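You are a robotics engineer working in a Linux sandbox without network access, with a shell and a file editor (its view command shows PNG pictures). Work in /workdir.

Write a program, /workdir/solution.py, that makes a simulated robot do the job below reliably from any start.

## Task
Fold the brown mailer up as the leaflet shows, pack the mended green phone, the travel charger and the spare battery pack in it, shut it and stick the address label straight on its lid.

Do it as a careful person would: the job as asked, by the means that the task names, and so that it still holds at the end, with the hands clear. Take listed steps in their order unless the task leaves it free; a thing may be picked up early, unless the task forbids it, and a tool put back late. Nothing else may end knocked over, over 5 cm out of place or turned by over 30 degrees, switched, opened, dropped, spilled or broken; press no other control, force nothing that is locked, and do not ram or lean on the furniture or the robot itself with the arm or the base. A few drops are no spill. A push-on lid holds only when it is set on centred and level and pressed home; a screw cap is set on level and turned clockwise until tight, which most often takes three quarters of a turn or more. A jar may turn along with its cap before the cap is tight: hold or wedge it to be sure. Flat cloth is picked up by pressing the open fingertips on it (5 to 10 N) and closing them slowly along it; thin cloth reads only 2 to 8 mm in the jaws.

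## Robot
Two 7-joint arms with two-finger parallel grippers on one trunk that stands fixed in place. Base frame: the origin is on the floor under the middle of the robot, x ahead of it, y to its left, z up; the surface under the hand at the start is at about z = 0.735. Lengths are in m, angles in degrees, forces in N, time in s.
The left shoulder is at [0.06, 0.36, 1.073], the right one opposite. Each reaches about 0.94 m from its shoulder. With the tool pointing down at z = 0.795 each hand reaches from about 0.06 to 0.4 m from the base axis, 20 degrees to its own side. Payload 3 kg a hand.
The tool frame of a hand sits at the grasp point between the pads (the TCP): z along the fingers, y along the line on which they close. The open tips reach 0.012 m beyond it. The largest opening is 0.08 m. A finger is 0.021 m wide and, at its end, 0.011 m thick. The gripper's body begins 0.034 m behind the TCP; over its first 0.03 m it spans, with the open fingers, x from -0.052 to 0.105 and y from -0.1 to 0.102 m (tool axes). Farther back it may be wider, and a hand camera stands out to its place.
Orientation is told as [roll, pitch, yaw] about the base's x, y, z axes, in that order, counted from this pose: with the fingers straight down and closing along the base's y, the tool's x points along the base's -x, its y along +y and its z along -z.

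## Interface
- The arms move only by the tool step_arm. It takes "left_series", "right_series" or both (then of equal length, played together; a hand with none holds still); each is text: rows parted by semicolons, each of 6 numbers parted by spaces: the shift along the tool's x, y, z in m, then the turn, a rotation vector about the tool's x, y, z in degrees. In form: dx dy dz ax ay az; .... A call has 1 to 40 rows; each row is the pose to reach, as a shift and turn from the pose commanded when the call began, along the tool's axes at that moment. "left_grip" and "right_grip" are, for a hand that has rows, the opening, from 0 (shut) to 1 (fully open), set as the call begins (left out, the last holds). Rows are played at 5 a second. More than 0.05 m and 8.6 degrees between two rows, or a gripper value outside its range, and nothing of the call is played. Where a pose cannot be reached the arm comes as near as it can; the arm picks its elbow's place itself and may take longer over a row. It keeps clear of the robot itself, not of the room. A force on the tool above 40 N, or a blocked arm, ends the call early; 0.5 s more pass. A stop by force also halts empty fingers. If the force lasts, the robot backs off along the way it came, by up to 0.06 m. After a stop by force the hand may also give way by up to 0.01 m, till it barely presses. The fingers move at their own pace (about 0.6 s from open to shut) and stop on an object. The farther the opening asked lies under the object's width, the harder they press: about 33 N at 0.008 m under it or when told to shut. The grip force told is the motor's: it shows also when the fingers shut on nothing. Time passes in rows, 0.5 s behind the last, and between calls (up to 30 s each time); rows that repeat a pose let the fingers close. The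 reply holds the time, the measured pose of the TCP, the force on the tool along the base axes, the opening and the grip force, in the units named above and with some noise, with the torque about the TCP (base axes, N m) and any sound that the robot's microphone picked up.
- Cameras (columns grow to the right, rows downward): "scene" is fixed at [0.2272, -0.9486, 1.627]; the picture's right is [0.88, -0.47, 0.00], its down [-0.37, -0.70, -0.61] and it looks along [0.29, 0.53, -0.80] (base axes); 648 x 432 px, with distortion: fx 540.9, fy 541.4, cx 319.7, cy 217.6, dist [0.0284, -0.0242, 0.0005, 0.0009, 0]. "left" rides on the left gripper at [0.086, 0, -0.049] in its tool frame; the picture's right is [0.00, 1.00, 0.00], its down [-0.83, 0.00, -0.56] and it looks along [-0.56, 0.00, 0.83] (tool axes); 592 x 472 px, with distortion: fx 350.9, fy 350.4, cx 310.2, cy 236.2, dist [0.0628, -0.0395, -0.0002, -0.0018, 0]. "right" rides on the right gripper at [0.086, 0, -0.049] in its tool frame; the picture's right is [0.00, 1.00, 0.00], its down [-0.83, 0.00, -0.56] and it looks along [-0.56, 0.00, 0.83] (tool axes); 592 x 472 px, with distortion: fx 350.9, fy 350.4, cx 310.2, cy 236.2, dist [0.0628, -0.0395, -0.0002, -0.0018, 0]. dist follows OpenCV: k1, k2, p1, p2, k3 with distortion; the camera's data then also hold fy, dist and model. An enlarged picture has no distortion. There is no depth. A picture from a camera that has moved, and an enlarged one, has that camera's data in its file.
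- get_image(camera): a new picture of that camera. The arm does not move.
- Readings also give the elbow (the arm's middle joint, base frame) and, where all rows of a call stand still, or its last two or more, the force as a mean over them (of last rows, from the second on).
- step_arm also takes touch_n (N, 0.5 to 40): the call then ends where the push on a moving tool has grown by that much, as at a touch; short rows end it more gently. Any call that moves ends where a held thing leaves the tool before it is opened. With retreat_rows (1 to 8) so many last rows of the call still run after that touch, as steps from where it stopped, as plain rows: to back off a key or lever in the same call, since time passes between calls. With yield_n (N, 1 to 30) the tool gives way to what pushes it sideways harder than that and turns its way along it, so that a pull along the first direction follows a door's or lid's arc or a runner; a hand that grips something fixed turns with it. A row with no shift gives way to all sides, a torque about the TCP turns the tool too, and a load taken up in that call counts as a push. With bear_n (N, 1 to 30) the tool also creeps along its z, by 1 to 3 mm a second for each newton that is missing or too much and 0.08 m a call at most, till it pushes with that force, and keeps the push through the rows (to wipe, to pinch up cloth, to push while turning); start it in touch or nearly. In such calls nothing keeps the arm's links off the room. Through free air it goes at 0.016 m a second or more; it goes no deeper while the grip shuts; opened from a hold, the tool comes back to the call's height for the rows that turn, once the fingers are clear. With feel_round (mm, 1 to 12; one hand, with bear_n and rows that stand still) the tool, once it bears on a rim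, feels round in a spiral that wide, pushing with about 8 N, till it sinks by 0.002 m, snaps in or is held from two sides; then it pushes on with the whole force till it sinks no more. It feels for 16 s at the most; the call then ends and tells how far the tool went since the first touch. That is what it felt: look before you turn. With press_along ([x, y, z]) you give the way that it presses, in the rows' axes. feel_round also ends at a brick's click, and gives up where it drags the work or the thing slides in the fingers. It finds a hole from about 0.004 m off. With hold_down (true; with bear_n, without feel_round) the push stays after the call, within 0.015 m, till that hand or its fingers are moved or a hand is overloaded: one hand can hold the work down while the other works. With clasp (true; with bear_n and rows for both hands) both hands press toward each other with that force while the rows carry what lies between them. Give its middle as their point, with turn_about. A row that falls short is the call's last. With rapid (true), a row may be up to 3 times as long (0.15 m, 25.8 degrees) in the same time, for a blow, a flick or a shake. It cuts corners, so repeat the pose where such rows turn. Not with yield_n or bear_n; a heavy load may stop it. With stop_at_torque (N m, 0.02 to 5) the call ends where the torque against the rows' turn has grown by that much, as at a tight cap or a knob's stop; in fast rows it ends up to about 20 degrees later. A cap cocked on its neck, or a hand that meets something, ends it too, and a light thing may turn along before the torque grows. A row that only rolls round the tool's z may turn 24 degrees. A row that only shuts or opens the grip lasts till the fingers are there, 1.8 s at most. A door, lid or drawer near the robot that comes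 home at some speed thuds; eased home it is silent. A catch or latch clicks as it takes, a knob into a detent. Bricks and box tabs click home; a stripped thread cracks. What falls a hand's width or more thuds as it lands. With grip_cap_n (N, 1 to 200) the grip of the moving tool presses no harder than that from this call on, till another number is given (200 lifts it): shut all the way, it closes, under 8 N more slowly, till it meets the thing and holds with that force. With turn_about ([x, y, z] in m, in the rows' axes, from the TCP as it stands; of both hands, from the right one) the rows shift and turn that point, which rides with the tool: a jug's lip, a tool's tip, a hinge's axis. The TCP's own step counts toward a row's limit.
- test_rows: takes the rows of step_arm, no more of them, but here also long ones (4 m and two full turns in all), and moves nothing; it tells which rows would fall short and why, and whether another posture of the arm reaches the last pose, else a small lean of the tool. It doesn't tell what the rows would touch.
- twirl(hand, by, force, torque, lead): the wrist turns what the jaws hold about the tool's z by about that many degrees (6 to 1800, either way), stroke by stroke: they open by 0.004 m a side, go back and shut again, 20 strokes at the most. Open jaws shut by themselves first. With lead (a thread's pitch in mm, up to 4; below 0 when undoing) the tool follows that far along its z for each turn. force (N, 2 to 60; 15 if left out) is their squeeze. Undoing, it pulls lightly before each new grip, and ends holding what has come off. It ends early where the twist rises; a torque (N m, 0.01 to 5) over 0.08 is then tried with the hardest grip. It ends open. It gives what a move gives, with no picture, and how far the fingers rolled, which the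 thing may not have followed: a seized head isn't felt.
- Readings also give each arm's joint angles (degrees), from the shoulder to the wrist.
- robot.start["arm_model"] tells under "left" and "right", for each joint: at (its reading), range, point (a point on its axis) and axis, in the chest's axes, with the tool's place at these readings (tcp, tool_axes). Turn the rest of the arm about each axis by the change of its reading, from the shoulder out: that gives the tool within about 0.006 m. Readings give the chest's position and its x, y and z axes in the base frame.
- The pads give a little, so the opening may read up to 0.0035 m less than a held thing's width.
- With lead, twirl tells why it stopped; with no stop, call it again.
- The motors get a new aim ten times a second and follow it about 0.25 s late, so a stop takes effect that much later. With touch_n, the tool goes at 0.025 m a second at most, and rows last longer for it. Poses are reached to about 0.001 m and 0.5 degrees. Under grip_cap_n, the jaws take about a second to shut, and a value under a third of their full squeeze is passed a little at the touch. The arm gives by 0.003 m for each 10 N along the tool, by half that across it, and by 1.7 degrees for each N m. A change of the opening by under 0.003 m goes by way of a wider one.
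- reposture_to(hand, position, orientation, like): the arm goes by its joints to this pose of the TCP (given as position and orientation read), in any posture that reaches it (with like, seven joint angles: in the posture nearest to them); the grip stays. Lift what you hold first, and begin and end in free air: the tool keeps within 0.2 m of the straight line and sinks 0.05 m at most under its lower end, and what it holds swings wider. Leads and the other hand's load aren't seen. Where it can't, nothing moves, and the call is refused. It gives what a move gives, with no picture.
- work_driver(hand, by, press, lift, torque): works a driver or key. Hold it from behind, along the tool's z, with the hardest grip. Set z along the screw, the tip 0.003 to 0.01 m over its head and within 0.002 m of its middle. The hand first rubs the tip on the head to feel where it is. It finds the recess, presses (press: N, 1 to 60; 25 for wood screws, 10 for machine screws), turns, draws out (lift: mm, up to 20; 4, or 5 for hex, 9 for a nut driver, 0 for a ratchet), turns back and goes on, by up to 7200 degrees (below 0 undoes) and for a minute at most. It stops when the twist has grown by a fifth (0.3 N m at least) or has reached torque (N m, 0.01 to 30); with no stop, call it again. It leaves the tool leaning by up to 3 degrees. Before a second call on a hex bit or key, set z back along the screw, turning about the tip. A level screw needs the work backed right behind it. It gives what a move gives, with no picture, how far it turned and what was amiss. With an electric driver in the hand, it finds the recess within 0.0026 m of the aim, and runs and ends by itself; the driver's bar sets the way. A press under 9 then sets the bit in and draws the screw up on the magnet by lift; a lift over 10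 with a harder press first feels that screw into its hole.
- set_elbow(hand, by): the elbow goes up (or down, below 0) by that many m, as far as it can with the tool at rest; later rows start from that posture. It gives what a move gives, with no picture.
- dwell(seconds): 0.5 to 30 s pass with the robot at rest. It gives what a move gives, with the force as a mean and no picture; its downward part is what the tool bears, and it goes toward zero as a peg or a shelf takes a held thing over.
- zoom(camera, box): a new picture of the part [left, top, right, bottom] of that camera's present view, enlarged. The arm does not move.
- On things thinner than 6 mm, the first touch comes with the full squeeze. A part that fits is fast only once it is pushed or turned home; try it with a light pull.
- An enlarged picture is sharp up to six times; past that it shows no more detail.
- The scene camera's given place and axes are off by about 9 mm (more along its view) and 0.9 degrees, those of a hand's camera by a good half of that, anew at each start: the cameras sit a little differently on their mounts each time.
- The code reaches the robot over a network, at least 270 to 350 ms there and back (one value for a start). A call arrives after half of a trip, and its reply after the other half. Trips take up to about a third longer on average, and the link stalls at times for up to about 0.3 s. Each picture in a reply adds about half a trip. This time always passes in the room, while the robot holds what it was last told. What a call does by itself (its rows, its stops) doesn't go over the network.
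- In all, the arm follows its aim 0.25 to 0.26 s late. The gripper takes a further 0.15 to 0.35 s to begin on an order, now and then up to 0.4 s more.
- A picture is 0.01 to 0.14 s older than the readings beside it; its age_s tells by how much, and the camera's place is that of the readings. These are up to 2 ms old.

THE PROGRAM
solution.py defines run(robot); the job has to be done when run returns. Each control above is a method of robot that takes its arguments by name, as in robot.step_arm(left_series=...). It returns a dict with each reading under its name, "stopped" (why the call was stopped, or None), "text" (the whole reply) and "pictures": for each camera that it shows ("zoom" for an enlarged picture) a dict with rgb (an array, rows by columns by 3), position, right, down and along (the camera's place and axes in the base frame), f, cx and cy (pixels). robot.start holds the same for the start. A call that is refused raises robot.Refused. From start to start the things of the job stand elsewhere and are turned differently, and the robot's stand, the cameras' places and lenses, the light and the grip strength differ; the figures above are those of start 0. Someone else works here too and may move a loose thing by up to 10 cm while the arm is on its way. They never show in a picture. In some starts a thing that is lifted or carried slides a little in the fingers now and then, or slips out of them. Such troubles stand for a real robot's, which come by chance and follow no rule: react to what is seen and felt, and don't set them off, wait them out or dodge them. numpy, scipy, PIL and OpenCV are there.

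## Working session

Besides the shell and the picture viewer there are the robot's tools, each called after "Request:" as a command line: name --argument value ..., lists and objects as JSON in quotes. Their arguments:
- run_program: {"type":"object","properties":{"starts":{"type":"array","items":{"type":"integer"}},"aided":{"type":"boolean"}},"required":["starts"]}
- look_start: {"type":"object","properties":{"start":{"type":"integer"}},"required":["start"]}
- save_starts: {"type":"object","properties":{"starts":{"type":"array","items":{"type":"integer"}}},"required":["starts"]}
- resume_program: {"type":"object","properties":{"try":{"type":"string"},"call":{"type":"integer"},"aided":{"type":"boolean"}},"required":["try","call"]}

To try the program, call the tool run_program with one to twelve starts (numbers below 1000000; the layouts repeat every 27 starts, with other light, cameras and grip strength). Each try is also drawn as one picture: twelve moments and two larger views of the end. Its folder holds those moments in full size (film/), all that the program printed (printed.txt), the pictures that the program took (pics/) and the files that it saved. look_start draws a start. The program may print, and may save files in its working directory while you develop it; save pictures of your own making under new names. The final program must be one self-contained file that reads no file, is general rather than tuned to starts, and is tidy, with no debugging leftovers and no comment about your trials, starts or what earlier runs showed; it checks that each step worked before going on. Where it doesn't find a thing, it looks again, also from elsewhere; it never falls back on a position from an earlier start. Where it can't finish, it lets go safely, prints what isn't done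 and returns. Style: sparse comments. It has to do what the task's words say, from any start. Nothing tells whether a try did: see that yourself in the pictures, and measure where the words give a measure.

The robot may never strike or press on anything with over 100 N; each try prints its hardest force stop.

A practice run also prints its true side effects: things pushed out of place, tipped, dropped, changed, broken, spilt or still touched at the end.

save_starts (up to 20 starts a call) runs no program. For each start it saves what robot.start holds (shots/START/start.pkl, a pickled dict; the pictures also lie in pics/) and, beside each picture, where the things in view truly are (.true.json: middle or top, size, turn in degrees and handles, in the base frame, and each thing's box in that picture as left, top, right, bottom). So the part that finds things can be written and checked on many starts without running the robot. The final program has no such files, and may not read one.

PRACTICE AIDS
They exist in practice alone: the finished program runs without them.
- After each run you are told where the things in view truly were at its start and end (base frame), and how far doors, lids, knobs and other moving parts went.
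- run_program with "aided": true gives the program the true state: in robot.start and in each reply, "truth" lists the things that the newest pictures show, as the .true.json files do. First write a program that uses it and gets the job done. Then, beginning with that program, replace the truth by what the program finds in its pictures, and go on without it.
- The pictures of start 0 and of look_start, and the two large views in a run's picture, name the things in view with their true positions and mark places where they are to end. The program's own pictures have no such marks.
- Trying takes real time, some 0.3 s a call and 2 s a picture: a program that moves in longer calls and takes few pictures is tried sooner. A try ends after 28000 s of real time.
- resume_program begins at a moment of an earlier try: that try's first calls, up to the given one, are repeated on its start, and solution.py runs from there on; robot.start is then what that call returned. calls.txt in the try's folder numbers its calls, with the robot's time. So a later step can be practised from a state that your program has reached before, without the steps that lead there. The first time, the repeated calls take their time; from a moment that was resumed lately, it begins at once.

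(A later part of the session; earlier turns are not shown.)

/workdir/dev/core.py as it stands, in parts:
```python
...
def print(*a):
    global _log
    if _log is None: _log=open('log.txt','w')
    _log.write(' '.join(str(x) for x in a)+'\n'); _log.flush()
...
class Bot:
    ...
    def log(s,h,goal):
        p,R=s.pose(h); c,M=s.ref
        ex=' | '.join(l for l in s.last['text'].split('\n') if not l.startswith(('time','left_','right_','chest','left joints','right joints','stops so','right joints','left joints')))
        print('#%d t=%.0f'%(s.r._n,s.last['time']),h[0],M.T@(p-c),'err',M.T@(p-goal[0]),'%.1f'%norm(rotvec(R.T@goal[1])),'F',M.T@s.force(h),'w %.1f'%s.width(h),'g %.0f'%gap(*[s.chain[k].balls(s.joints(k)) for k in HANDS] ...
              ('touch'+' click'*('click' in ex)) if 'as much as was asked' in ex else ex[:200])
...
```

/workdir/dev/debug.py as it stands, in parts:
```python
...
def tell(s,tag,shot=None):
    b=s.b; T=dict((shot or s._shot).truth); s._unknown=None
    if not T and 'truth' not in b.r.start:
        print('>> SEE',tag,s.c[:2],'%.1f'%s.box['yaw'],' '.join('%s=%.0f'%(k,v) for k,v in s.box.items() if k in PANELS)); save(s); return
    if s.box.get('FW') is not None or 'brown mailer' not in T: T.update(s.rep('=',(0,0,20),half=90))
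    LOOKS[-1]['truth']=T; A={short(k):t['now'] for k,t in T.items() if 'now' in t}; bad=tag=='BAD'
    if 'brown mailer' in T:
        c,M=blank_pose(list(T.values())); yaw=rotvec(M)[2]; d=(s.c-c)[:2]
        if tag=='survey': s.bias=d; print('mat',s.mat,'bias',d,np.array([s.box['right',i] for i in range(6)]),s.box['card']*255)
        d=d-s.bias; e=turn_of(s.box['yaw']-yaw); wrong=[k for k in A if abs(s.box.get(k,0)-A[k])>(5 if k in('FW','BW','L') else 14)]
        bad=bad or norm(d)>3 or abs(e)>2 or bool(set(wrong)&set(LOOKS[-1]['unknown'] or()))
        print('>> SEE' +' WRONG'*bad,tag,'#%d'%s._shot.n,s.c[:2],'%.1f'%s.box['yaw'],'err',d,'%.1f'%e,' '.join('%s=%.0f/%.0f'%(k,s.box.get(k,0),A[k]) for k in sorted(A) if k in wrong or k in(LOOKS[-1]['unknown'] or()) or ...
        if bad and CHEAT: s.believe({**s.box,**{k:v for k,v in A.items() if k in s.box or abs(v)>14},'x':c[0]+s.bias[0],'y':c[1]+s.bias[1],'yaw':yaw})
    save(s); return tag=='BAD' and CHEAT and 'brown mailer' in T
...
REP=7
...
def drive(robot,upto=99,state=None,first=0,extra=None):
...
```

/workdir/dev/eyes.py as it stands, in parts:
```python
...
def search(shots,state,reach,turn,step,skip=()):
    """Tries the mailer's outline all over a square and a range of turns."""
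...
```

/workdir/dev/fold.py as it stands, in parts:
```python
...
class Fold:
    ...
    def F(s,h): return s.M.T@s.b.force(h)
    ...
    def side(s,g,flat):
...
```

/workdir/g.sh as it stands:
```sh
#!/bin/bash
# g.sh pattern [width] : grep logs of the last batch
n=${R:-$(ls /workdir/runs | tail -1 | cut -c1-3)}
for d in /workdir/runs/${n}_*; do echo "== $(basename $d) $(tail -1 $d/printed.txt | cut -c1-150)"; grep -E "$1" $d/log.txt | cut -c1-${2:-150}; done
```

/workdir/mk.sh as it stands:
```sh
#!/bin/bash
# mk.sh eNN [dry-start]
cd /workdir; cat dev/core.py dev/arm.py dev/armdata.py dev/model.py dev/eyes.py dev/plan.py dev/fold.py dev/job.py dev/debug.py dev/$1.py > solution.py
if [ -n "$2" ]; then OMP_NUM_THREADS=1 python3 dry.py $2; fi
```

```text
truly, at the end (base frame, m): brown mailer middle [0.511, -0.275, 0.738], turned -85.0 degrees; brown mailer inside top [0.515, -0.274, 0.74], turned -85.0 degrees; address label middle [0.514, -0.274, 0.799], turned -85.0 degrees; brown mailer lid middle [0.513, -0.275, 0.797], turned to 93.3 degrees (shut 90.0, open 0.0); brown mailer right wall top middle [0.519, -0.365, 0.8], turned to 89.0 degrees (shut 90.0, open 0.0); brown mailer left wall top middle [0.503, -0.185, 0.8], turned to 88.4 degrees (shut 90.0, open 0.0); brown mailer back wall middle [0.563, -0.27, 0.769], turned to 89.3 degrees (shut 90.0, open 0.0); brown mailer left lid wing middle [0.508, -0.198, 0.776], turned to 103.0 degrees (shut 90.0, open 0.0); brown mailer right lid wing middle [0.521, -0.357, 0.775], turned to 89.1 degrees (shut 90.0, open 0.0); brown mailer tuck flap middle [0.463, -0.279, 0.768], turned to 85.9 degrees (shut 90.0, open 0.0); brown mailer right inner wall middle [0.519, -0.361, 0.77], turned to 90.3 degrees (shut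 90.0, open 0.0); brown mailer right back ear middle [0.548, -0.362, 0.768], turned to 89.4 degrees (shut 90.0, open 0.0); brown mailer left inner wall middle [0.503, -0.189, 0.77], turned to 90.9 degrees (shut 90.0, open 0.0); brown mailer front wall middle [0.456, -0.28, 0.769], turned to 83.9 degrees (shut 90.0, open 0.0); brown mailer left back ear middle [0.532, -0.182, 0.768], turned to 89.4 degrees (shut 90.0, open 0.0); brown mailer right outer wall middle [0.519, -0.368, 0.769], turned to 89.5 degrees (shut 90.0, open 0.0)
truly, parts that move: brown mailer left inner wall turns from 90 (shut) to 0 (open) degrees: -0 at the start, -0.8 to 128.5 on the way, 90.9 at the end; brown mailer left wall top turns from 90 (shut) to 0 (open) degrees: -0 at the start, -0.5 to 91.1 on the way, 88.4 at the end; brown mailer front wall turns from 90 (shut) to 0 (open) degrees: 0 at the start, 0 to 148.3 on the way, 83.9 at the end; brown mailer right front ear turns from 90 (shut) to 0 (open) degrees: -0 at the start, -26.9 to 170.7 on the way, 89.6 at the end; brown mailer right outer wall turns from 90 (shut) to 0 (open) degrees: -0 at the start, -5.5 to 90.6 on the way, 89.5 at the end; brown mailer back wall turns from 90 (shut) to 0 (open) degrees: -0 at the start, -0.1 to 148.7 on the way, 89.3 at the end; brown mailer left front ear turns from 90 (shut) to 0 (open) degrees: -0 at the start, -9.7 to 155.4 on the way, 89.4 at the end; brown mailer right wall top turns from 90 (shut) to 0 (open) degrees: -0 at the start, -1.2 to 95.5 on the way, 89 at the end

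start 19: the program ran to its end; ended at 1587 s after 720 calls; force stops 0; side effects: none; picture: runs/098_start19/film.png
truly, at the start (base frame, m): brown mailer middle [0.616, -0.397, 0.739], turned 175.0 degrees; mended green phone middle [0.484, -0.778, 0.743], turned 152.0 degrees; brown mailer inside top [0.616, -0.401, 0.74], turned 175.0 degrees; travel charger middle [0.627, -0.685, 0.745], turned -84.0 degrees; spare battery pack middle [0.576, -0.643, 0.748], turned 84.0 degrees; address label middle [0.569, -0.029, 0.81], turned -92.0 degrees; label feeder middle [0.612, -0.031, 0.772], turned -92.0 degrees; thumb nut middle [0.49, 0.105, 0.744], turned 90.0 degrees; thumb nut middle [0.565, 0.105, 0.744], turned 90.0 degrees; thumb nut middle [0.49, 0.175, 0.744], turned 90.0 degrees; thumb nut middle [0.565, 0.175, 0.744], turned 90.0 degrees; brown mailer right front ear middle [0.511, -0.307, 0.739], turned to -0.0 degrees (shut 90.0, open 0.0); brown mailer right lid wing middle [0.499, -0.55, 0.739], turned to 0.0 degrees (shut 90.0, open 0.0); pressure plate middle [0.705, 0.12, 0.749], turned -90.0 degrees; brown mailer right back ear middle [0.498, -0.468, 0.739], turned to -0.0 degrees (shut 90.0, open 0.0); brown mailer right inner wall middle [0.426, -0.381, 0.739], turned to -0.0 degrees (shut 90.0, open 0.0)
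truly, at the end (base frame, m): brown mailer middle [0.534, -0.275, 0.738], turned -89.0 degrees; brown mailer inside top [0.538, -0.275, 0.74], turned -89.0 degrees; address label middle [0.536, -0.278, 0.799], turned -89.0 degrees; brown mailer lid middle [0.537, -0.275, 0.797], turned to 94.2 degrees (shut 90.0, open 0.0); brown mailer right wall top middle [0.536, -0.365, 0.8], turned to 88.6 degrees (shut 90.0, open 0.0); brown mailer left wall top middle [0.532, -0.185, 0.8], turned to 90.0 degrees (shut 90.0, open 0.0); brown mailer back wall middle [0.586, -0.274, 0.769], turned to 88.5 degrees (shut 90.0, open 0.0); brown mailer left lid wing middle [0.536, -0.198, 0.775], turned to 102.9 degrees (shut 90.0, open 0.0); brown mailer right lid wing middle [0.54, -0.357, 0.775], turned to 89.9 degrees (shut 90.0, open 0.0); brown mailer tuck flap middle [0.486, -0.276, 0.768], turned to 84.9 degrees (shut 90.0, open 0.0); brown mailer right back ear middle [0.565, -0.365, 0.768], turned to 89.4 degrees (shut 90.0, open 0.0); brown mailer right inner wall middle [0.535, -0.362, 0.77], turned to 90.7 degrees (shut 90.0, open 0.0); brown mailer left back ear middle [0.561, -0.184, 0.768], turned to 89.4 degrees (shut 90.0, open 0.0); brown mailer left inner wall middle [0.532, -0.189, 0.77], turned to 89.3 degrees (shut 90.0, open 0.0); brown mailer front wall middle [0.479, -0.276, 0.769], turned to 84.2 degrees (shut 90.0, open 0.0); brown mailer right outer wall middle [0.536, -0.369, 0.769], turned to 89.5 degrees (shut 90.0, open 0.0)
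truly, parts that move: brown mailer right front ear turns from 90 (shut) to 0 (open) degrees: -0 at the start, -32.4 to 170.5 on the way, 89.4 at the end; brown mailer right lid wing turns from 90 (shut) to 0 (open) degrees: 0 at the start, -21.8 to 172 on the way, 89.9 at the end; brown mailer right back ear turns from 90 (shut) to 0 (open) degrees: -0 at the start, -29 to 152.8 on the way, 89.4 at the end; brown mailer right inner wall turns from 90 (shut) to 0 (open) degrees: -0 at the start, -0.3 to 109.1 on the way, 90.7 at the end; brown mailer right wall top turns from 90 (shut) to 0 (open) degrees: -0 at the start, -1.2 to 98.7 on the way, 88.6 at the end; brown mailer right outer wall turns from 90 (shut) to 0 (open) degrees: -0 at the start, -1.2 to 90.4 on the way, 89.5 at the end; brown mailer back wall turns from 90 (shut) to 0 (open) degrees: -0 at the start, -0.1 to 149 on the way, 88.5 at the end; brown mailer lid turns from 90 (shut) to 0 (open) degrees: -0.3 at the start, -72.8 to 94.2 on the way, 94.2 at the end
```

```bash
cd /workdir; R=098 ./g.sh "TROUBLE|AGAIN|FAILED|WRONG|refused|>> END" 170
```

```text
== 098_start0 
>> SEE WRONG inspect #537 [ 600.3 -395.3] -77.7 err [-0.1 -2.8] 1.3 BW=84/83 FW=84/83 L=-45/-37
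>> END at time 1665.0 cpu 139.540206687
== 098_start1 
>> END at time 1558.8 cpu 155.725107373
== 098_start10 
   refused [-116.5   19.1  119.3  116.2  -15.5   85.     8.7] it found no way there; nothing moved
>> TROUBLE stopped in row 7 (right hand): the force on the tool passed its limit at 40 N (the readings are from after the stop); the commanded pose is now the measured on
>> END at time 1561.1 cpu 124.859498983
== 098_start11 TypeError: can't multiply sequence by non-int of type 'numpy.bool'
>> SEE WRONG inspect #462 [ 600.9 -391.4] -79.2 err [0.2 1.4] -0.2 BW=84/83 FW=84/84 L=-44/-38
== 098_start16 
>> TROUBLE it has moved
>> AGAIN packing the phone
>> END at time 1604.2 cpu 120.350970102
== 098_start19 
>> TROUBLE a finger met something
>> TROUBLE it has moved
>> AGAIN packing the phone
>> SEE WRONG held True #580 [ 517.6 -339.2] -87.4 err [-7.   3.2] 5.1 BW=85/87 FW=84/87 L=16/11
>> SEE WRONG inspect #653 [ 531.7 -345.8] -88.9 err [-3.8 -0.2] 0.1 BW=88/91 FW=84/84 L=97/91
>> SEE WRONG inspect #664 [ 531.4 -276.6] -88.8 err [-3.8  0. ] 0.2 BW=88/91 FW=84/84 L=95/91
>> END at time 1584.9 cpu 123.994003219
== 098_start2 
>> SEE WRONG held True #622 [ 515.7 -342.5] -87.7 err [-4.8  0.7] 1.3 BW=85/87 FW=85/85 L=11/10
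>> END at time 1637.2 cpu 141.660674133
== 098_start3 
>> TROUBLE stopped in row 6 (right hand): the force on the tool passed its limit at 42 N (the readings are from after the stop); the commanded pose is now the measured on
>> AGAIN folding the right ears in
>> END at time 1599.1 cpu 126.648610993
== 098_start4 
>> TROUBLE a finger met something
>> AGAIN folding the left ears in
>> TROUBLE a finger met something
>> AGAIN folding the left ears in
>> TROUBLE a finger met something
>> AGAIN folding the left ears in
>> FAILED folding the left ears in
== 098_start5 
>> TROUBLE it has slipped
>> SEE WRONG held True #879 [ 518.  -339.6] -85.7 err [-7.3  2.3] 4.0 BW=85/88 FW=84/87 L=13/9
>> SEE WRONG inspect #959 [ 526.9 -281.1] -86.1 err [-2.5  3. ] -0.1 BW=88/91 FW=85/85 L=97/91
>> END at time 2125.3 cpu 185.285667912
== 098_start7 
>> TROUBLE stopped in row 5 (right hand): the force on the tool passed its limit at 42 N (the readings are from after the stop); the commanded pose is now the measured on
>> SEE WRONG inspect #373 [ 568.3 -401.6] -85.7 err [0.6 2.8] 0.3 BW=85/85 FW=85/84 L=2/-0 RBE=7/80 RFE=-8/71
>> TROUBLE the wall is not between the fingers
>> SEE WRONG BAD #425 [ 568.  -403.8] -86.1 err [  42.8 -139. ] -17.1 FW=85/83 RIW=0/7 ROW=0/20 RWT=0/36
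>> AGAIN locking the right wall
>> TROUBLE a finger met something
>> SEE WRONG BAD #437 [ 525.2 -264.9] -69.0 err [ 2.2 -0.3] 1.3 FW=83/83 ROW=20/20 RWT=36/36
>> AGAIN locking the right wall
>> TROUBLE out of reach
>> SEE WRONG BAD #441 [ 523.1 -264.6] -70.3 err [0. 0.] 0.0 FW=83/83 ROW=20/20 RWT=36/36
>> AGAIN locking the right wall
>> FAILED locking the right wall
== 098_start8 
>> SEE WRONG inspect #637 [ 522.4 -340.3] -87.4 err [-3.1  1.5] 0.6 BW=88/91 FW=85/86 L=96/92
>> END at time 1579.3 cpu 127.535364374
```

```bash
cd /workdir && cat h.sh; grep -n "STEP folding the left" -A40 runs/098_start4/log.txt | cut -c1-220 | grep -v STATE | head -70; grep -n "SEE" runs/098_start4/log.txt | tail -8 | cut -c1-200
```

```text
#!/bin/bash
# h.sh run_start from to [width]: log lines between call numbers
awk -v a=$2 -v b=$3 '/^#[0-9]/{n=substr($1,2)+0} n>=a&&n<=b' /workdir/runs/$1/log.txt | grep -vE "^   q |^STATE|^>>  " | sed -E 's/\(\[([0-9.-]+), ([0-9.-]+), [0-9.]+\], /(\1 \2 /; s/ +/ /g; s/\[ /[/g; s/ t=[0-9]+//; s/ g [0-9]+//' | cut -c1-${4:-130} | grep -vE "^#.*err \[-?[012]\.[0-9]? -?[012]\.[0-9]? -?[012]\.[0-9]? ?\] 0.. F \[-?[01]\.[0-9]? -?[01]\.[0-9]? -?[01]\.[0-9]? ?\] w [0-9.]+ $"
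298:>> STEP folding the left ears in at time 581.6
299-#256 t=590 r [  31.3 -101.   289.4] err [-0.7 -0.  -0.4] 0.3 F [ 0.3 -1.2 -0.7] w 0.0 g 216 
300-   q [-92.3  21.4 120.7 135.9 -25.5  61.4  52.4] [-88.9  23.4 117.9 135.6 -28.1  62.4  54.4]
301-#257 t=592 r [  31.2 -102.1  117. ] err [-0.8 -1.2 -0.8] 0.3 F [-0.6  0.2  0.6] w 39.8 g 189 
302-#258 t=597 r [ 31.8 -59.5  59.9] err [-0.2 -3.5 12.1] 5.6 F [-0.5 -0.4  0.2] w 39.8 g 209 touch
303->> TROUBLE a finger met something
304-#259 t=599 r [ 31.6 -59.7  59.7] err [-0.2 -0.1 -0.2] 0.0 F [-0.1  0.2  0.2] w 54.0 g 209 
305-#260 t=601 r [ 31.2 -69.6 110.2] err [-0.5 -0.9  1.2] 0.0 F [-0.3 -0.2  0.3] w 54.0 g 207 
306-#261 t=603 r [ 32.2 -67.2 288.2] err [ 0.4  1.6 -0.6] 0.1 F [-1.3  1.  -0.9] w 54.0 g 225 
307-   detour [ 93.5  56.9  27.1   4.9  -9.  -14.3 -10.9   1.1  21.3  49.   79.6 115.3]
308-#262 t=605 r [ 14.8  18.  360.4] err [ 2.1 -1.4 -1.1] 0.3 F [ 0.1  0.  -0.3] w 54.0 g 309 
309-#263 t=610 r [ 11.6  26.  362. ] err [-0.1  0.3  0.5] 0.0 F [ 0.1  0.5 -0.5] w 54.0 g 357 
310-   q [-122.7   31.1  134.1  135.4  -15.    70.    81.6] [-119.    33.1  131.2  135.1  -17.4   70.9   83.7]
311-#264 t=611 r [ 16.3 -16.6 302.6] err [-0.2 -0.6 -0.3] 0.2 F [-0.5 -0.9  0. ] w 54.0 g 311 
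312-   q [-118.8   24.5  132.1  140.4  -11.8   59.1   82.6] [-114.7   26.2  128.5  140.1  -14.5   59.8   84.7]
313-   support 0.89 282
314->> = BW=87 FW=84 LFE=-10 RLW=-3 TF=25 ([0.492, -0.274, 0.738], 172.0, 0)
315->> SEE inspect #266 [ 495.1 -275.8] 171.9 err [0.3 0. ] -0.1 BW=87/87 FW=84/84 L=2/2
316->> AGAIN folding the left ears in
317-#268 t=619 r [  31.4 -100.7  290. ] err [-0.6  0.3  0.2] 0.3 F [-0.1 -0.1  0.1] w 54.0 g 215 
318-   q [-92.2  21.4 120.7 135.9 -25.5  61.4  52.5] [-89.1  23.3 118.  135.5 -27.4  62.3  53.7]
319-#269 t=621 r [  32.4 -100.4  117. ] err [ 0.4  0.6 -0.8] 0.2 F [-0.2 -0.4 -0.6] w 40.0 g 193 
320-#270 t=625 r [ 31.7 -60.1  61. ] err [-0.3 -4.1 13.2] 6.3 F [-0.9  0.4  1.1] w 40.0 g 208 touch
321->> TROUBLE a finger met something
322-#271 t=627 r [ 31.5 -60.4  60.7] err [-0.2 -0.3 -0.3] 0.1 F [-0.1 -0.2  0.1] w 54.0 g 207 
323-#272 t=629 r [ 31.2 -70.2 110.3] err [-0.3 -0.4  0.3] 0.1 F [0.2 0.  0.7] w 54.0 g 205 
324-#273 t=631 r [ 31.7 -70.7 291. ] err [ 0.1 -0.8  1.3] 0.3 F [-0.2 -0.1  0.2] w 54.0 g 222 
325-   detour [ 94.9  58.6  29.1   7.2  -6.5 -11.7  -8.3   3.5  23.3  50.5  80.5 115.3]
326-#274 t=634 r [  9.5  14.8 362.3] err [-3.1 -3.6  0.8] 0.2 F [ 0.3  0.  -0.6] w 54.0 g 305 
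327-#275 t=638 r [ 11.5  26.1 361.3] err [ 0.   0.  -0.2] 0.1 F [-0.4 -0.5  0.6] w 54.0 g 358 
328-   q [-122.7   31.1  134.1  135.4  -15.    70.    81.6] [-119.7   32.8  131.6  135.3  -17.    70.6   83.3]
329-#276 t=639 r [ 16.5 -15.7 302.6] err [-0.   0.4 -0.3] 0.2 F [-1.   0.2  0.8] w 54.0 g 311 
330-   q [-118.8   24.5  132.2  140.4  -11.8   59.1   82.7] [-115.1   26.3  128.8  140.2  -14.4   59.7   84.5]
331-   support 0.87 292
332->> = BW=87 FW=84 LFE=-10 RLW=-3 TF=25 ([0.492, -0.274, 0.738], 172.0, 0)
333->> SEE inspect #278 [ 494.9 -276. ] 171.9 err [ 0.1 -0.2] -0.1 BW=87/87 FW=84/84 L=2/2
334->> AGAIN folding the left ears in
335-#280 t=647 r [  31.2 -101.4  289.7] err [-0.8 -0.4 -0.1] 0.5 F [-0.5 -0.4 -0.4] w 54.0 g 215 
336-   q [-92.3  21.5 120.8 135.9 -25.5  61.4  52.5] [-89.7  22.8 118.6 135.6 -27.   62.2  53.3]
337-#281 t=649 r [  32.4 -100.3  117.9] err [0.4 0.7 0.1] 0.3 F [ 0.2 -0.8  0.1] w 39.7 g 193 
338-#282 t=654 r [ 32.3 -60.7  59.9] err [ 0.3 -4.8 12.1] 5.7 F [0.8 1.2 1. ] w 39.7 g 209 touch
154:>> SEE inspect #143 [ 419.4 -366.8] 177.5 err [-0.4  0.4] -0.1 
209:>> SEE inspect #184 [ 419.4 -367.7] 177.7 err [-0.1 -0.2] -0.0 FW=87/86
225:>> SEE inspect #196 [ 495.  -277.5] 171.8 err [0.2 0.4] -0.0 FW=85/84
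240:>> SEE inspect #208 [ 495.1 -277.8] 171.7 err [0.1 0.1] -0.1 FW=85/84
296:>> SEE inspect #254 [ 495.3 -276.2] 171.9 err [ 0.5 -0.4] -0.1 BW=86/87 FW=84/84 L=2/2
315:>> SEE inspect #266 [ 495.1 -275.8] 171.9 err [0.3 0. ] -0.1 BW=87/87 FW=84/84 L=2/2
333:>> SEE inspect #278 [ 494.9 -276. ] 171.9 err [ 0.1 -0.2] -0.1 BW=87/87 FW=84/84 L=2/2
351:>> SEE inspect #290 [ 495.  -276.2] 171.9 err [ 0.2 -0.4] -0.1 BW=87/87 FW=84/84 L=2/2
```

View /workdir/runs/098_start4/film.png

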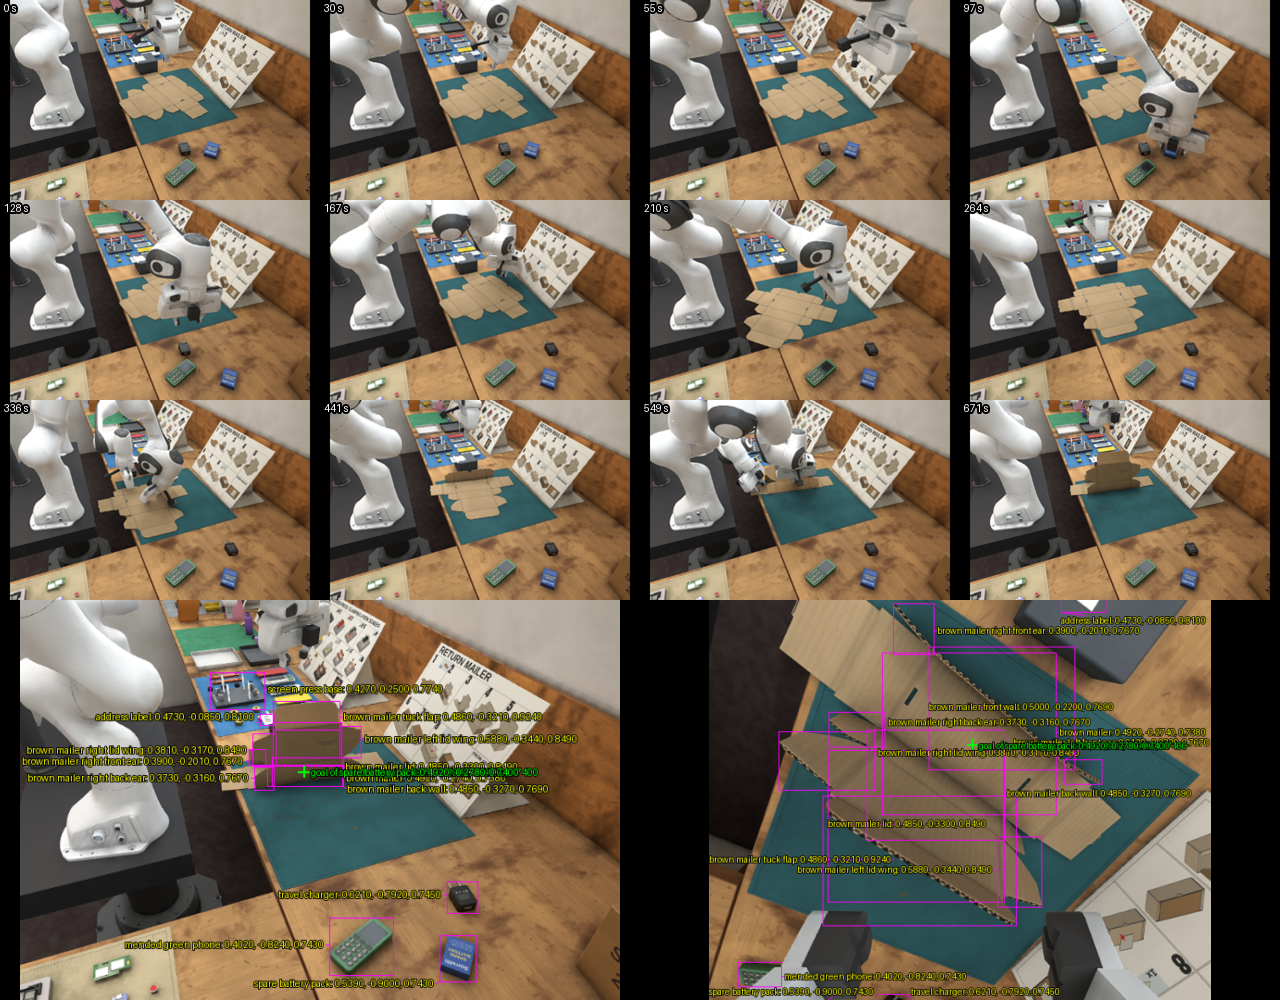

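```bash
cd /workdir && grep -n ">> STEP" runs/098_start7/log.txt | cut -c1-80; ./h.sh 098_start7 335 426 150
```

```text
2:>> STEP finding the things at time 0.0
63:>> STEP raising the front wall at time 137.6
199:>> STEP raising the back wall at time 377.4
288:>> STEP folding the left ears in at time 542.6
336:>> STEP locking the left wall at time 658.8
382:>> STEP folding the right ears in at time 756.0
447:>> STEP locking the right wall at time 897.4
 support 0.98 223
>> = BW=86 FW=83 LIW=89 LWT=90 TF=25 (0.579 -0.397 -80.0, 0)
>> SEE inspect #340 [575.8 -397.4] -79.9 err [-1. 0.6] 0.1 BW=85/86 FW=84/83 L=3/-1
#346 l [-91.8 -40.7 77.6] err [-0.8 0.3 8.6] 0.2 F [-0.8 0.5 1.3] w 0.0 touch
#347 l [-90.7 -40.8 76.7] err [0.3 0.2 -0.9] 0.8 F [-4.2 -1. 17.8] w 0.0 
#348 l [-90.6 -40.9 76.5] err [2.1 0.5 -0.2] 1.2 F [-1.2 -0.2 29.7] w 0.0 
 support 0.98 245
>> = BW=86 FW=84 LBE=90 LFE=91 LIW=90 LOW=90 LWT=90 TF=25 (0.579 -0.398 -80.0, 0)
>> SEE inspect #351 [575.6 -397.6] -79.8 err [-1.1 1.1] 0.2 BW=85/86 FW=85/84 L=3/-1
#362 r [109.3 -25.2 46.9] err [11.8 0.8 5.6] 0.4 F [23.7 -1.6 5.1] w 0.2 
#363 r [104.7 -25.3 48.3] err [38.8 6.5 7. ] 0.8 F [-0.6 0.3 0.3] w 14.0 stopped in row 5 (right hand): the force on the tool passed its limit at 42 N
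>> TROUBLE stopped in row 5 (right hand): the force on the tool passed its limit at 42 N (the readings are from after the stop); the commanded pose is
#366 r [104.9 -39.1 291.6] err [-2.3 4.8 1.6] 0.1 F [-0.3 -0.9 0.9] w 28.0 
#367 l [-94.5 -39.7 77.1] err [-0.1 0.2 0.2] 0.1 F [-1.1 0.5 3.4] w 13.7 
#369 l [-121.3 -49.7 288.7] err [0.2 -1.2 -3.4] 0.0 F [-0.2 -0.4 -0.2] w 14.0 
 support 0.88 220
>> = BW=85 FW=84 LWT=89 RBE=80 RFE=71 TF=25 (0.57 -0.404 -86.0, 0)
>> SEE WRONG inspect #373 [568.3 -401.6] -85.7 err [0.6 2.8] 0.3 BW=85/85 FW=85/84 L=2/-0 RBE=7/80 RFE=-8/71
>> STEP locking the right wall at time 897.4
#377 l [-94.5 -41.9 128.4] err [-3.5 -0.9 -1.6] 0.1 F [0.7 -0.2 -0.5] w 0.2 
#379 l [-90.2 -41.3 78.4] err [0.8 -0.3 9.4] 0.1 F [0.6 0.8 -0.6] w 0.2 touch
#380 l [-89.1 -41.4 77.9] err [1.9 -0.4 -0.5] 0.7 F [-3.1 -2.5 17.8] w 0.2 
#381 l [-89.2 -41.4 77.8] err [3.1 0.6 -0.1] 1.1 F [-1. -1.2 29.9] w 0.2 
 support 0.94 246
>> = BW=85 FW=84 LBE=90 LFE=90 LIW=88 LOW=90 LWT=91 TF=25 (0.57 -0.404 -86.0, 0)
>> SEE inspect #384 [568. -403.8] -86.1 err [-0.1 0.6] 0.0 BW=85/85 FW=85/84 L=1/-0
#390 r [230.7 -24.1 11.5] err [7.5 -0.1 0.5] 0.2 F [1.1 0.2 0.1] w 0.0 touch
#391 r [230.4 -24.4 10.8] err [0.9 -0.4 -0.2] 0.2 F [3.7 0.5 -0.1] w 0.0 
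#392 r [230.4 -24.4 10.8] err [1.2 -0.4 -0.2] 0.2 F [4.1 0.4 -0.2] w 0.0 
#393 r [230.2 -24.3 14.7] err [1. -0.3 0.2] 0.2 F [2.9 0.5 -0.4] w 0.0 
#394 r [229.9 -23.9 14.4] err [2.7 0.1 -0.1] 0.2 F [5. 0. 0.1] w 0.0 
#395 r [229.6 -23.9 15.2] err [3.6 0.1 0.7] 0.3 F [7.8 -0.4 0.1] w 0.0 
#396 r [229.1 -25.1 20.6] err [3.3 -1.1 0.7] 0.2 F [5.1 1.6 1. ] w 0.0 
#397 r [208.3 -23.5 59.9] err [1. 0.5 1.3] 0.2 F [3.4 -0.8 1.4] w 0.0 
>> !pried True FW=84 LBE=90 LFE=90 LIW=88 LOW=90 LWT=91 RIW=20 RWT=29 (0.571 -0.403 -86.0, 0)
>> !side pried FW=84 LBE=90 LFE=90 LIW=88 LOW=90 LWT=91 RIW=6 RWT=10 (0.57 -0.403 -86.0, 0)
#410 r [73.5 -7.4 61.6] err [0. 2.6 4.6] 0.7 F [-0.3 2.2 7.8] w 44.1 
#411 r [73.9 -5.9 56. ] err [0.4 4.1 11. ] 1.7 F [0.3 3.3 24. ] w 44.4 
#412 r [77.4 -5.7 55.1] err [-1.1 4.3 12.1] 1.1 F [-4. 1.7 29.3] w 33.6 
#413 r [87.2 -3. 54.5] err [-2.8 7. 17.4] 0.7 F [-1.2 2.1 2.7] w 13.8 stopped in row 5 (right hand): the force on the tool passed its limit at 44 N (t
#414 r [91.6 -3.1 54.2] err [1.6 6.9 17.1] 1.1 F [-0.2 0.1 4.9] w 0.0 stopped in row 6 (right hand): the force on the tool passed its limit at 45 N (t
#415 r [90.6 -2.3 54.2] err [0.6 7.7 17.1] 1.0 F [2.2 2.1 8. ] w 0.1 stopped in row 6 (right hand): the force on the tool passed its limit at 43 N (th
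>> TROUBLE the wall is not between the fingers
#416 r [90.6 -2.3 54. ] err [0. 0. -0.2] 0.3 F [-0.8 0.4 4.4] w 13.9 
#421 l [-114.2 -51.9 289. ] err [1.3 -2. -0.6] 0.0 F [-0.4 -0.5 -0.4] w 13.8 heard: thud
 support 0.19 251
 support 0.34 297
 support 0.16 235
 support 0.28 258
>> = FW=83 RBE=79 RFE=67 RIW=7 ROW=20 RWT=36 (0.513 -0.27 -69.0, 85)
>> SEE WRONG BAD #425 [568. -403.8] -86.1 err [42.8 -139. ] -17.1 FW=85/83 RIW=0/7 ROW=0/20 RWT=0/36
>> AGAIN locking the right wall
```

View /workdir/runs/098_start7/film.png

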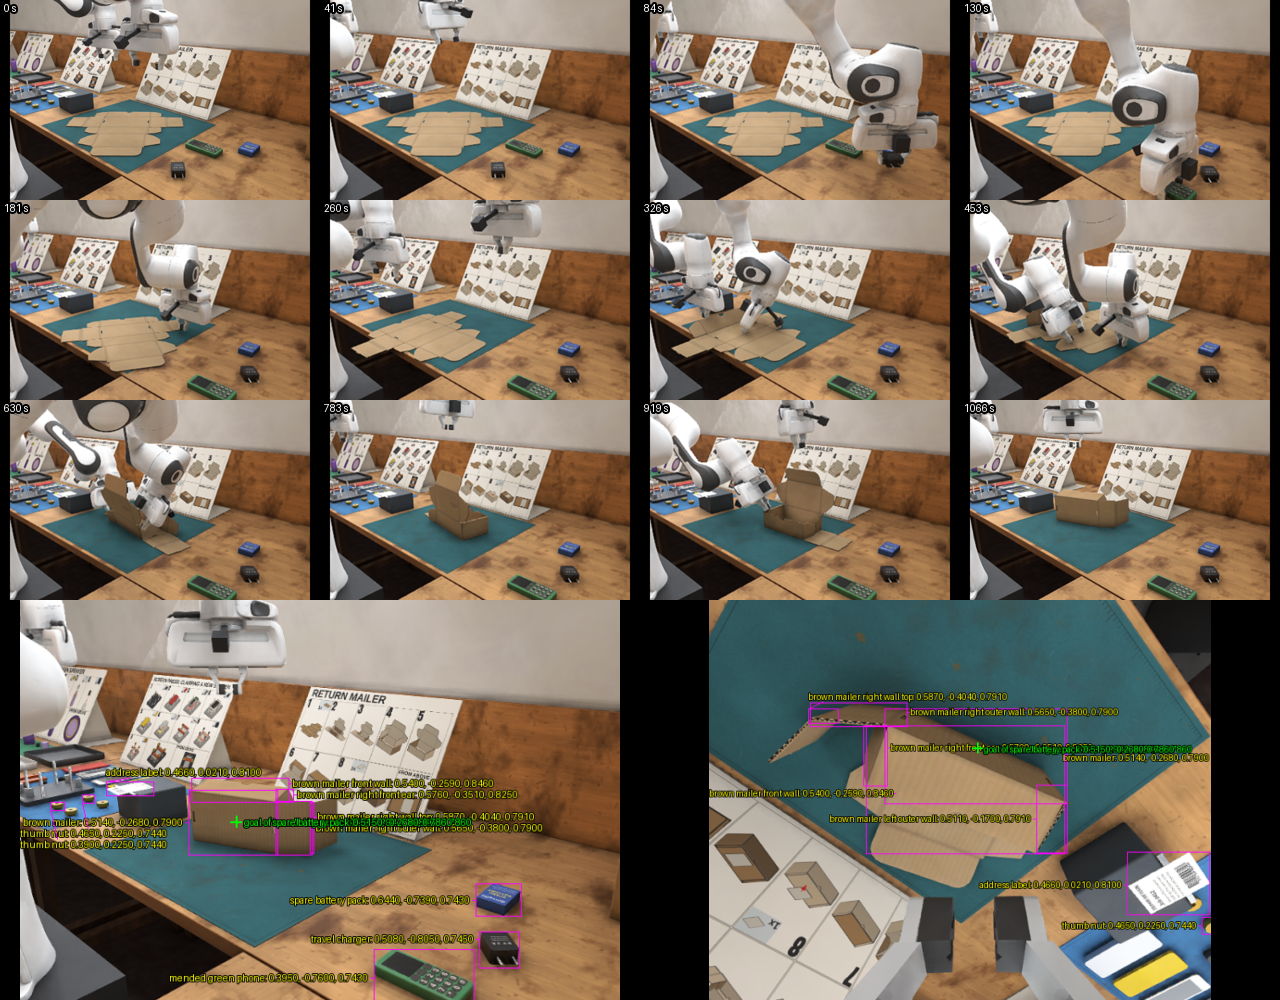

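```bash
cd /workdir && cat > tmp/ear.py <<'E'
import re,sys,glob
run=sys.argv[1]
for f in sorted(glob.glob('/workdir/runs/%s_start*/log.txt'%run)):
    L=open(f).read().split('\n'); out=[]
    for side in('left','right'):
        try: a=[i for i,l in enumerate(L) if 'STEP folding the %s'%side in l][0]
        except IndexError: continue
        b=([i for i,l in enumerate(L) if i>a and ('STEP' in l or 'AGAIN' in l)]+[len(L)])[0]
        rows=[]
        for l in L[a:b]:
            m=re.match(r'#(\d+) t=\d+ r \[(.*?)\] err \[(.*?)\] \S+ F \[(.*?)\] w (\S+)',l)
            if m:
                p=[float(v) for v in m[2].split()]; F=[float(v) for v in m[4].split()]
                if p[2]<70 and abs(p[0])>60 and sum(v*v for v in F)>4 or 'stopped' in l: rows.append('#%s(%.0f %.0f %.0f)F(%.0f %.0f %.0f)%s'%(m[1],*p,*F,'STOP'*('stopped' in l)))
        s=[l for l in L[a:b] if 'SEE' in l]
        print(f.split('/')[-2][4:],side[0],' '.join(rows),'|',re.sub(r'.*err','err',s[-1])[:110] if s else '')
E
python3 tmp/ear.py 098
```

```text
start0 l  | err [-0.1 -1.3] 0.2 BW=72/73 FW=71/70 L=2/1
start0 r  | err [-0.5  0.3] -0.0 BW=85/83 FW=84/83 L=-2/1
start1 l #270(-94 158 48)F(-2 -0 2) #298(-98 -25 41)F(-2 0 1) | err [-0.9 -0.8] -0.2 BW=72/72 FW=71/71 L=1/1
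start1 r #365(-63 -18 49)F(0 2 3) #391(112 -19 21)F(2 -2 1) | err [-1.6  0.6] -0.2 BW=84/84 FW=85/84 L=-0/-0
start10 l #317(-97 -26 42)F(-2 1 1) | err [-0.1  0.6] 0.3 BW=70/71 FW=71/70 L=2/1
start10 r #407(112 -18 21)F(2 -0 0) | err [0.1 1.2] 0.4 BW=85/86 FW=85/84 L=2/-1 RFE=89/92
start11 l  | err [ 0.4 -1. ] -0.4 BW=72/72 FW=71/71 L=1/1
start11 r #390(110 -26 47)F(26 -2 6) #391(64 -30 41)F(-1 2 1) | err [0.6 0.1] -0.0 BW=84/83 FW=85/84 L=-2/1
start16 l #272(-114 -19 22)F(-0 -1 -2) | err [-0.4 -0.8] 0.0 BW=72/72 FW=72/71 L=2/1
start16 r #379(114 -18 22)F(2 0 -1) #381(98 -25 41)F(2 1 3) | err [-0.8  0.6] 0.1 BW=85/83 FW=84/83 L=-2/1
start19 l #286(-98 -27 42)F(-2 0 0) | err [-0.3  0.1] 0.0 BW=72/72 FW=72/71 L=1/1
start19 r #378(98 -25 42)F(3 1 0) #379(66 -31 41)F(0 1 2) | err [-0.9  0.3] -0.2 BW=84/84 FW=84/84 L=0/1
start2 l  | err [ 0.1 -2.3] -0.2 BW=72/73 FW=70/70 L=2/0
start2 r #440(112 -19 22)F(1 -2 -0) #443(66 -32 41)F(-0 1 2) | err [-0.4  0.1] -0.0 BW=85/86 FW=85/85 L=2/-0
start3 l #272(-98 -27 42)F(-2 -0 0) | err [ 0.2 -0.2] -0.2 BW=71/71 FW=70/70 L=1/0
start3 r #367(113 -18 23)F(2 -1 -1) #369(109 -26 45)F(25 1 5) #370(106 -27 48)F(-0 -0 0)STOP | err [-0.1  0.4] 0.5 BW=85/87 FW=85/84 L=3/-1 RBE=77/80 RFE=49/49
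start4 l  | err [0.3 0. ] -0.1 BW=87/87 FW=84/84 L=2/2
start5 l #603(-66 -31 41)F(-1 2 1) | err [ 0.4 -0.4] 0.1 BW=73/73 FW=71/70 L=1/1
start5 r  | err [-0.2  1.7] 0.3 BW=85/85 FW=85/85 L=0/-1
start7 l  | err [0.1 0.3] -0.2 BW=72/72 FW=70/69 L=1/1
start7 r #362(109 -25 47)F(24 -2 5) #363(105 -25 48)F(-1 0 0)STOP | err [0.6 2.8] 0.3 BW=85/85 FW=85/84 L=2/-0 RBE=7/80 RFE=-8/71
start8 l  | err [-0.   0.3] 0.2 BW=71/72 FW=72/71 L=2/1
start8 r #391(66 -32 41)F(1 1 2) | err [0.1 0.2] 0.2 BW=84/84 FW=84/83 L=-1/0
```

```bash
cd /workdir && cat > tmp/res.py <<'E'
"""res.py RUN_startN step upto [REP]: writes dev/e30.py that resumes at that step; prints the call number"""
import sys,re
run,step,upto=sys.argv[1],int(sys.argv[2]),int(sys.argv[3]); rep=int(sys.argv[4]) if len(sys.argv)>4 else 7
L=open('/workdir/runs/%s/log.txt'%run).read().split('\n'); idx=[i for i,l in enumerate(L) if l.startswith('STATE')]
i=idx[step if len(idx)>step else -1]; print(L[i+1][:100])
t=float(L[i+1].split()[-1])
calls=[l for l in open('/workdir/runs/%s/calls.txt'%run)]
print([c.strip()[:70] for c in calls if re.search(r'\b%.1f\b'%t,c)][:3])
open('/workdir/dev/e30.py','w').write('REP=%d\nSTATE=%s\ndef run(robot): drive(robot,%d,STATE,%d)\n'%(rep,L[i][6:],upto,step))
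E
python3 tmp/res.py 098_start7 5 6 5; head -5 runs/098_start7/calls.txt; sed -n 318,324p runs/098_start7/calls.txt | cut -c1-100; ./h.sh 098_start7 316 366 150 | head -5; grep -E "^#3(5[2-9]|6[0-9]) " runs/098_start7/log.txt | cut -c1-120; cat tmp/w5.py
```

```text
>> STEP folding the right ears in at time 756.0
['318 756.0 s reposture_to']
1 5.5 s reposture_to
2 10.2 s reposture_to
3 11.6 s dwell
4 11.9 s get_image
5 23.8 s reposture_to
318 756.0 s reposture_to
319 757.4 s dwell
320 757.8 s get_image
321 758.5 s zoom
322 760.0 s step_arm
323 761.5 s step_arm
324 763.4 s step_arm
#316 r [-89.5 -37. 109.8] err [0.5 0.4 -1.2] 2.1 F [-0.5 -1.1 0.1] w 15.3 
>> !side rest LFE=89 LIW=85 LOW=90 LWT=94 (0.546 -0.368 78.0, 0)
#318 r [-88.4 -30.7 290.3] err [1.6 6.7 0.3] 2.2 F [-0.7 -0.7 -0.2] w 15.3 
 support 0.95 256
>> = BW=87 FW=86 TF=25 (0.546 -0.368 78.0, 0)
#353 t=847 r [214.3  40.1 290. ] err [0.2 0.2 0. ] 0.3 F [-0.4  0.4  0.6] w 39.7 g 333 
#354 t=849 r [215.9  40.2  88.7] err [1.8 0.3 2. ] 0.3 F [-0.3  0.6 -0.7] w 75.5 g 269 
#355 t=850 r [143.9  38.8  26.8] err [-0.1 -1.1  0.1] 0.1 F [-0.8 -0.6  0. ] w 75.5 g 204 
#356 t=852 r [138.9  14.9  29. ] err [ 1.  -0.9 -0.5] 0.2 F [-0.5  0.8 -0.1] w 75.8 g 193 
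#357 t=859 r [35.5 17.9 41.7] err [ 0.4 -0.3  0.8] 0.1 F [ 0.8 -0.   0.3] w 45.3 g 24 
#358 t=862 r [135.7 -93.6 100.3] err [0.7 1.4 0.3] 0.1 F [ 0.3 -0.4  1.1] w 45.3 g 143 
#359 t=864 r [138.4 -98.8  68.2] err [ 0.1  2.1 -1.6] 0.1 F [-0.  -0.1 -0.5] w 0.2 g 145 
#360 t=869 r [112.2 -18.3  21.1] err [-0.1  0.7 -0.6] 0.4 F [ 1.8  0.3 -0.5] w 0.2 g 158 
#361 t=872 r [137.2 -47.2  37.1] err [-0.3  2.  -1.3] 0.2 F [-0.6 -0.1  0. ] w 0.2 g 85 
#362 t=876 r [109.3 -25.2  46.9] err [11.8  0.8  5.6] 0.4 F [23.7 -1.6  5.1] w 0.2 g 65 
#363 t=878 r [104.7 -25.3  48.3] err [38.8  6.5  7. ] 0.8 F [-0.6  0.3  0.3] w 14.0 g 64 stopped in row 5 (right hand): 
#364 t=880 r [106.7 -26.1  48.5] err [ 2.  -0.8  0.2] 0.3 F [1.2 0.3 0.2] w 28.0 g 65 
#365 t=882 r [107.2 -43.9  95.1] err [ 1.9 -1.9 -0.4] 0.5 F [ 0.1  0.4 -0.3] w 28.0 g 77 
#366 t=884 r [104.9 -39.1 291.6] err [-2.3  4.8  1.6] 0.1 F [-0.3 -0.9  0.9] w 28.0 g 179 
#367 t=886 l [-94.5 -39.7  77.1] err [-0.1  0.2  0.2] 0.1 F [-1.1  0.5  3.4] w 13.7 g 179 
#368 t=888 l [-121.   -49.2  116. ] err [ 0.5 -0.7 -2.1] 0.1 F [ 0.6 -0.1 -0.5] w 14.0 g 170 
#369 t=890 l [-121.3  -49.7  288.7] err [ 0.2 -1.2 -3.4] 0.0 F [-0.2 -0.4 -0.2] w 14.0 g 101 
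import sys,glob,os,re,cv2,numpy as np
def pics(run,pat):
    """zoom pictures that go with the rep lines that match"""
    fs=[f for f in sorted(glob.glob('/workdir/runs/%s/pics/*_zoom.png'%run),key=lambda f:int(os.path.basename(f).split('_')[0]))]
    reps=[l for l in open('/workdir/runs/%s/log.txt'%run) if l.startswith('>> ') and not re.match('>> (STEP|SEE|TROUBLE|AGAIN|FAILED|END|LEFT|held)',l)]
    assert len(fs)==len(reps),(len(fs),len(reps))
    return [(f,l[3:16]) for f,l in zip(fs,reps) if re.match(pat,l[3:])]
def mont(items,cols=3,w=430):
    ims=[]
    for f,t in items:
        im=cv2.imread(f); im=cv2.resize(im,(w,int(w*.7)),interpolation=cv2.INTER_AREA); cv2.putText(im,t,(3,16),0,.55,(0,255,255),2); ims.append(im)
    while len(ims)%cols: ims.append(ims[0]*0)
    cv2.imwrite('/workdir/tmp/m.png',np.vstack([np.hstack(ims[i:i+cols]) for i in range(0,len(ims),cols)]))
if __name__=='__main__':
    a=sys.argv[1:]; mont([p for r,pat,n in zip(a[::3],a[1::3],a[2::3]) for p in pics(r,pat)[:int(n)]])
```

```bash
cd /workdir && sed -i "s/' WRONG'\*bad/' WRONG'*bool(bad)/" dev/debug.py && ./mk.sh e30
```

```text
(no output)
```

Request:
resume_program --try "098_start7" --call 321 --aided true

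```text
start 7: the program ran to its end; ended at 888 s after 57 calls; force stops 0; side effects: pk box left side is still touched; pk box left roll is still touched; picture: runs/099_start7/film.png
truly, at the start (base frame, m): brown mailer middle [0.547, -0.282, 0.738], turned 132.0 degrees; mended green phone middle [0.558, -0.632, 0.743], turned 1.0 degrees; brown mailer inside top [0.544, -0.285, 0.74], turned 132.0 degrees; travel charger middle [0.399, -0.657, 0.745], turned 134.0 degrees; spare battery pack middle [0.644, -0.739, 0.743], turned 92.0 degrees; address label middle [0.466, 0.021, 0.81], turned -95.0 degrees; brown mailer right front ear middle [0.533, -0.145, 0.738], turned to -0.0 degrees (shut 90.0, open 0.0); label feeder middle [0.509, 0.017, 0.772], turned -95.0 degrees; brown mailer front wall middle [0.608, -0.228, 0.738], turned to 0.0 degrees (shut 90.0, open 0.0); brown mailer left lid wing middle [0.495, -0.468, 0.738], turned to 0.0 degrees (shut 90.0, open 0.0); brown mailer right outer wall middle [0.465, -0.189, 0.738], turned to -0.0 degrees (shut 90.0, open 0.0); brown mailer tuck flap middle [0.368, -0.441, 0.738], turned to -0.0 degrees (shut 90.0, open 0.0); brown mailer right wall top middle [0.442, -0.164, 0.738], turned to -0.0 degrees (shut 90.0, open 0.0); brown mailer lid middle [0.425, -0.39, 0.738], turned to -0.0 degrees (shut 90.0, open 0.0); brown mailer right inner wall middle [0.421, -0.139, 0.738], turned to -0.0 degrees (shut 90.0, open 0.0); brown mailer left back ear middle [0.561, -0.42, 0.738], turned to 0.0 degrees (shut 90.0, open 0.0)
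truly, at the end (base frame, m): brown mailer middle [0.58, -0.399, 0.739], turned -80.0 degrees; mended green phone middle [0.395, -0.759, 0.743], turned 1.0 degrees; brown mailer inside top [0.584, -0.398, 0.741], turned -80.0 degrees; travel charger middle [0.508, -0.805, 0.745], turned 135.0 degrees; spare battery pack middle [0.644, -0.739, 0.743], turned 92.0 degrees; address label middle [0.466, 0.021, 0.81], turned -95.0 degrees; brown mailer left wall top middle [0.564, -0.31, 0.799], turned to 93.1 degrees (shut 90.0, open 0.0); brown mailer left front ear middle [0.533, -0.315, 0.769], turned to 89.8 degrees (shut 90.0, open 0.0); brown mailer left outer wall middle [0.563, -0.307, 0.769], turned to 90.3 degrees (shut 90.0, open 0.0); brown mailer left inner wall middle [0.564, -0.314, 0.769], turned to 86.2 degrees (shut 90.0, open 0.0); brown mailer left back ear middle [0.595, -0.304, 0.77], turned to 89.8 degrees (shut 90.0, open 0.0); brown mailer front wall middle [0.526, -0.408, 0.769], turned to 84.6 degrees (shut 90.0, open 0.0); brown mailer left lid wing middle [0.622, -0.284, 0.849], turned to 0.5 degrees (shut 90.0, open 0.0); brown mailer tuck flap middle [0.637, -0.387, 0.924], turned to 25.6 degrees (shut 90.0, open 0.0); brown mailer back wall middle [0.633, -0.389, 0.77], turned to 84.7 degrees (shut 90.0, open 0.0); brown mailer lid middle [0.641, -0.387, 0.85], turned to -0.9 degrees (shut 90.0, open 0.0)
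truly, parts that move: brown mailer right front ear turns from 90 (shut) to 0 (open) degrees: -0 at the start, -26 to 170.2 on the way, 94.7 at the end; brown mailer front wall turns from 90 (shut) to 0 (open) degrees: 0 at the start, 0 to 148 on the way, 84.6 at the end; brown mailer left lid wing turns from 90 (shut) to 0 (open) degrees: 0 at the start, 0 to 0.7 on the way, 0.5 at the end; brown mailer right outer wall turns from 90 (shut) to 0 (open) degrees: -0 at the start, -1.1 to 0.9 on the way, 0 at the end; brown mailer tuck flap turns from 90 (shut) to 0 (open) degrees: -0 at the start, -0 to 54.9 on the way, 25.6 at the end; brown mailer right wall top turns from 90 (shut) to 0 (open) degrees: -0 at the start, -1.3 to 0.5 on the way, -0.6 at the end; brown mailer lid turns from 90 (shut) to 0 (open) degrees: -0 at the start, -6.1 to 12.2 on the way, -0.9 at the end; brown mailer right inner wall turns from 90 (shut) to 0 (open) degrees: -0 at the start, -0.1 to 1.4 on the way, 0.7 at the end
```

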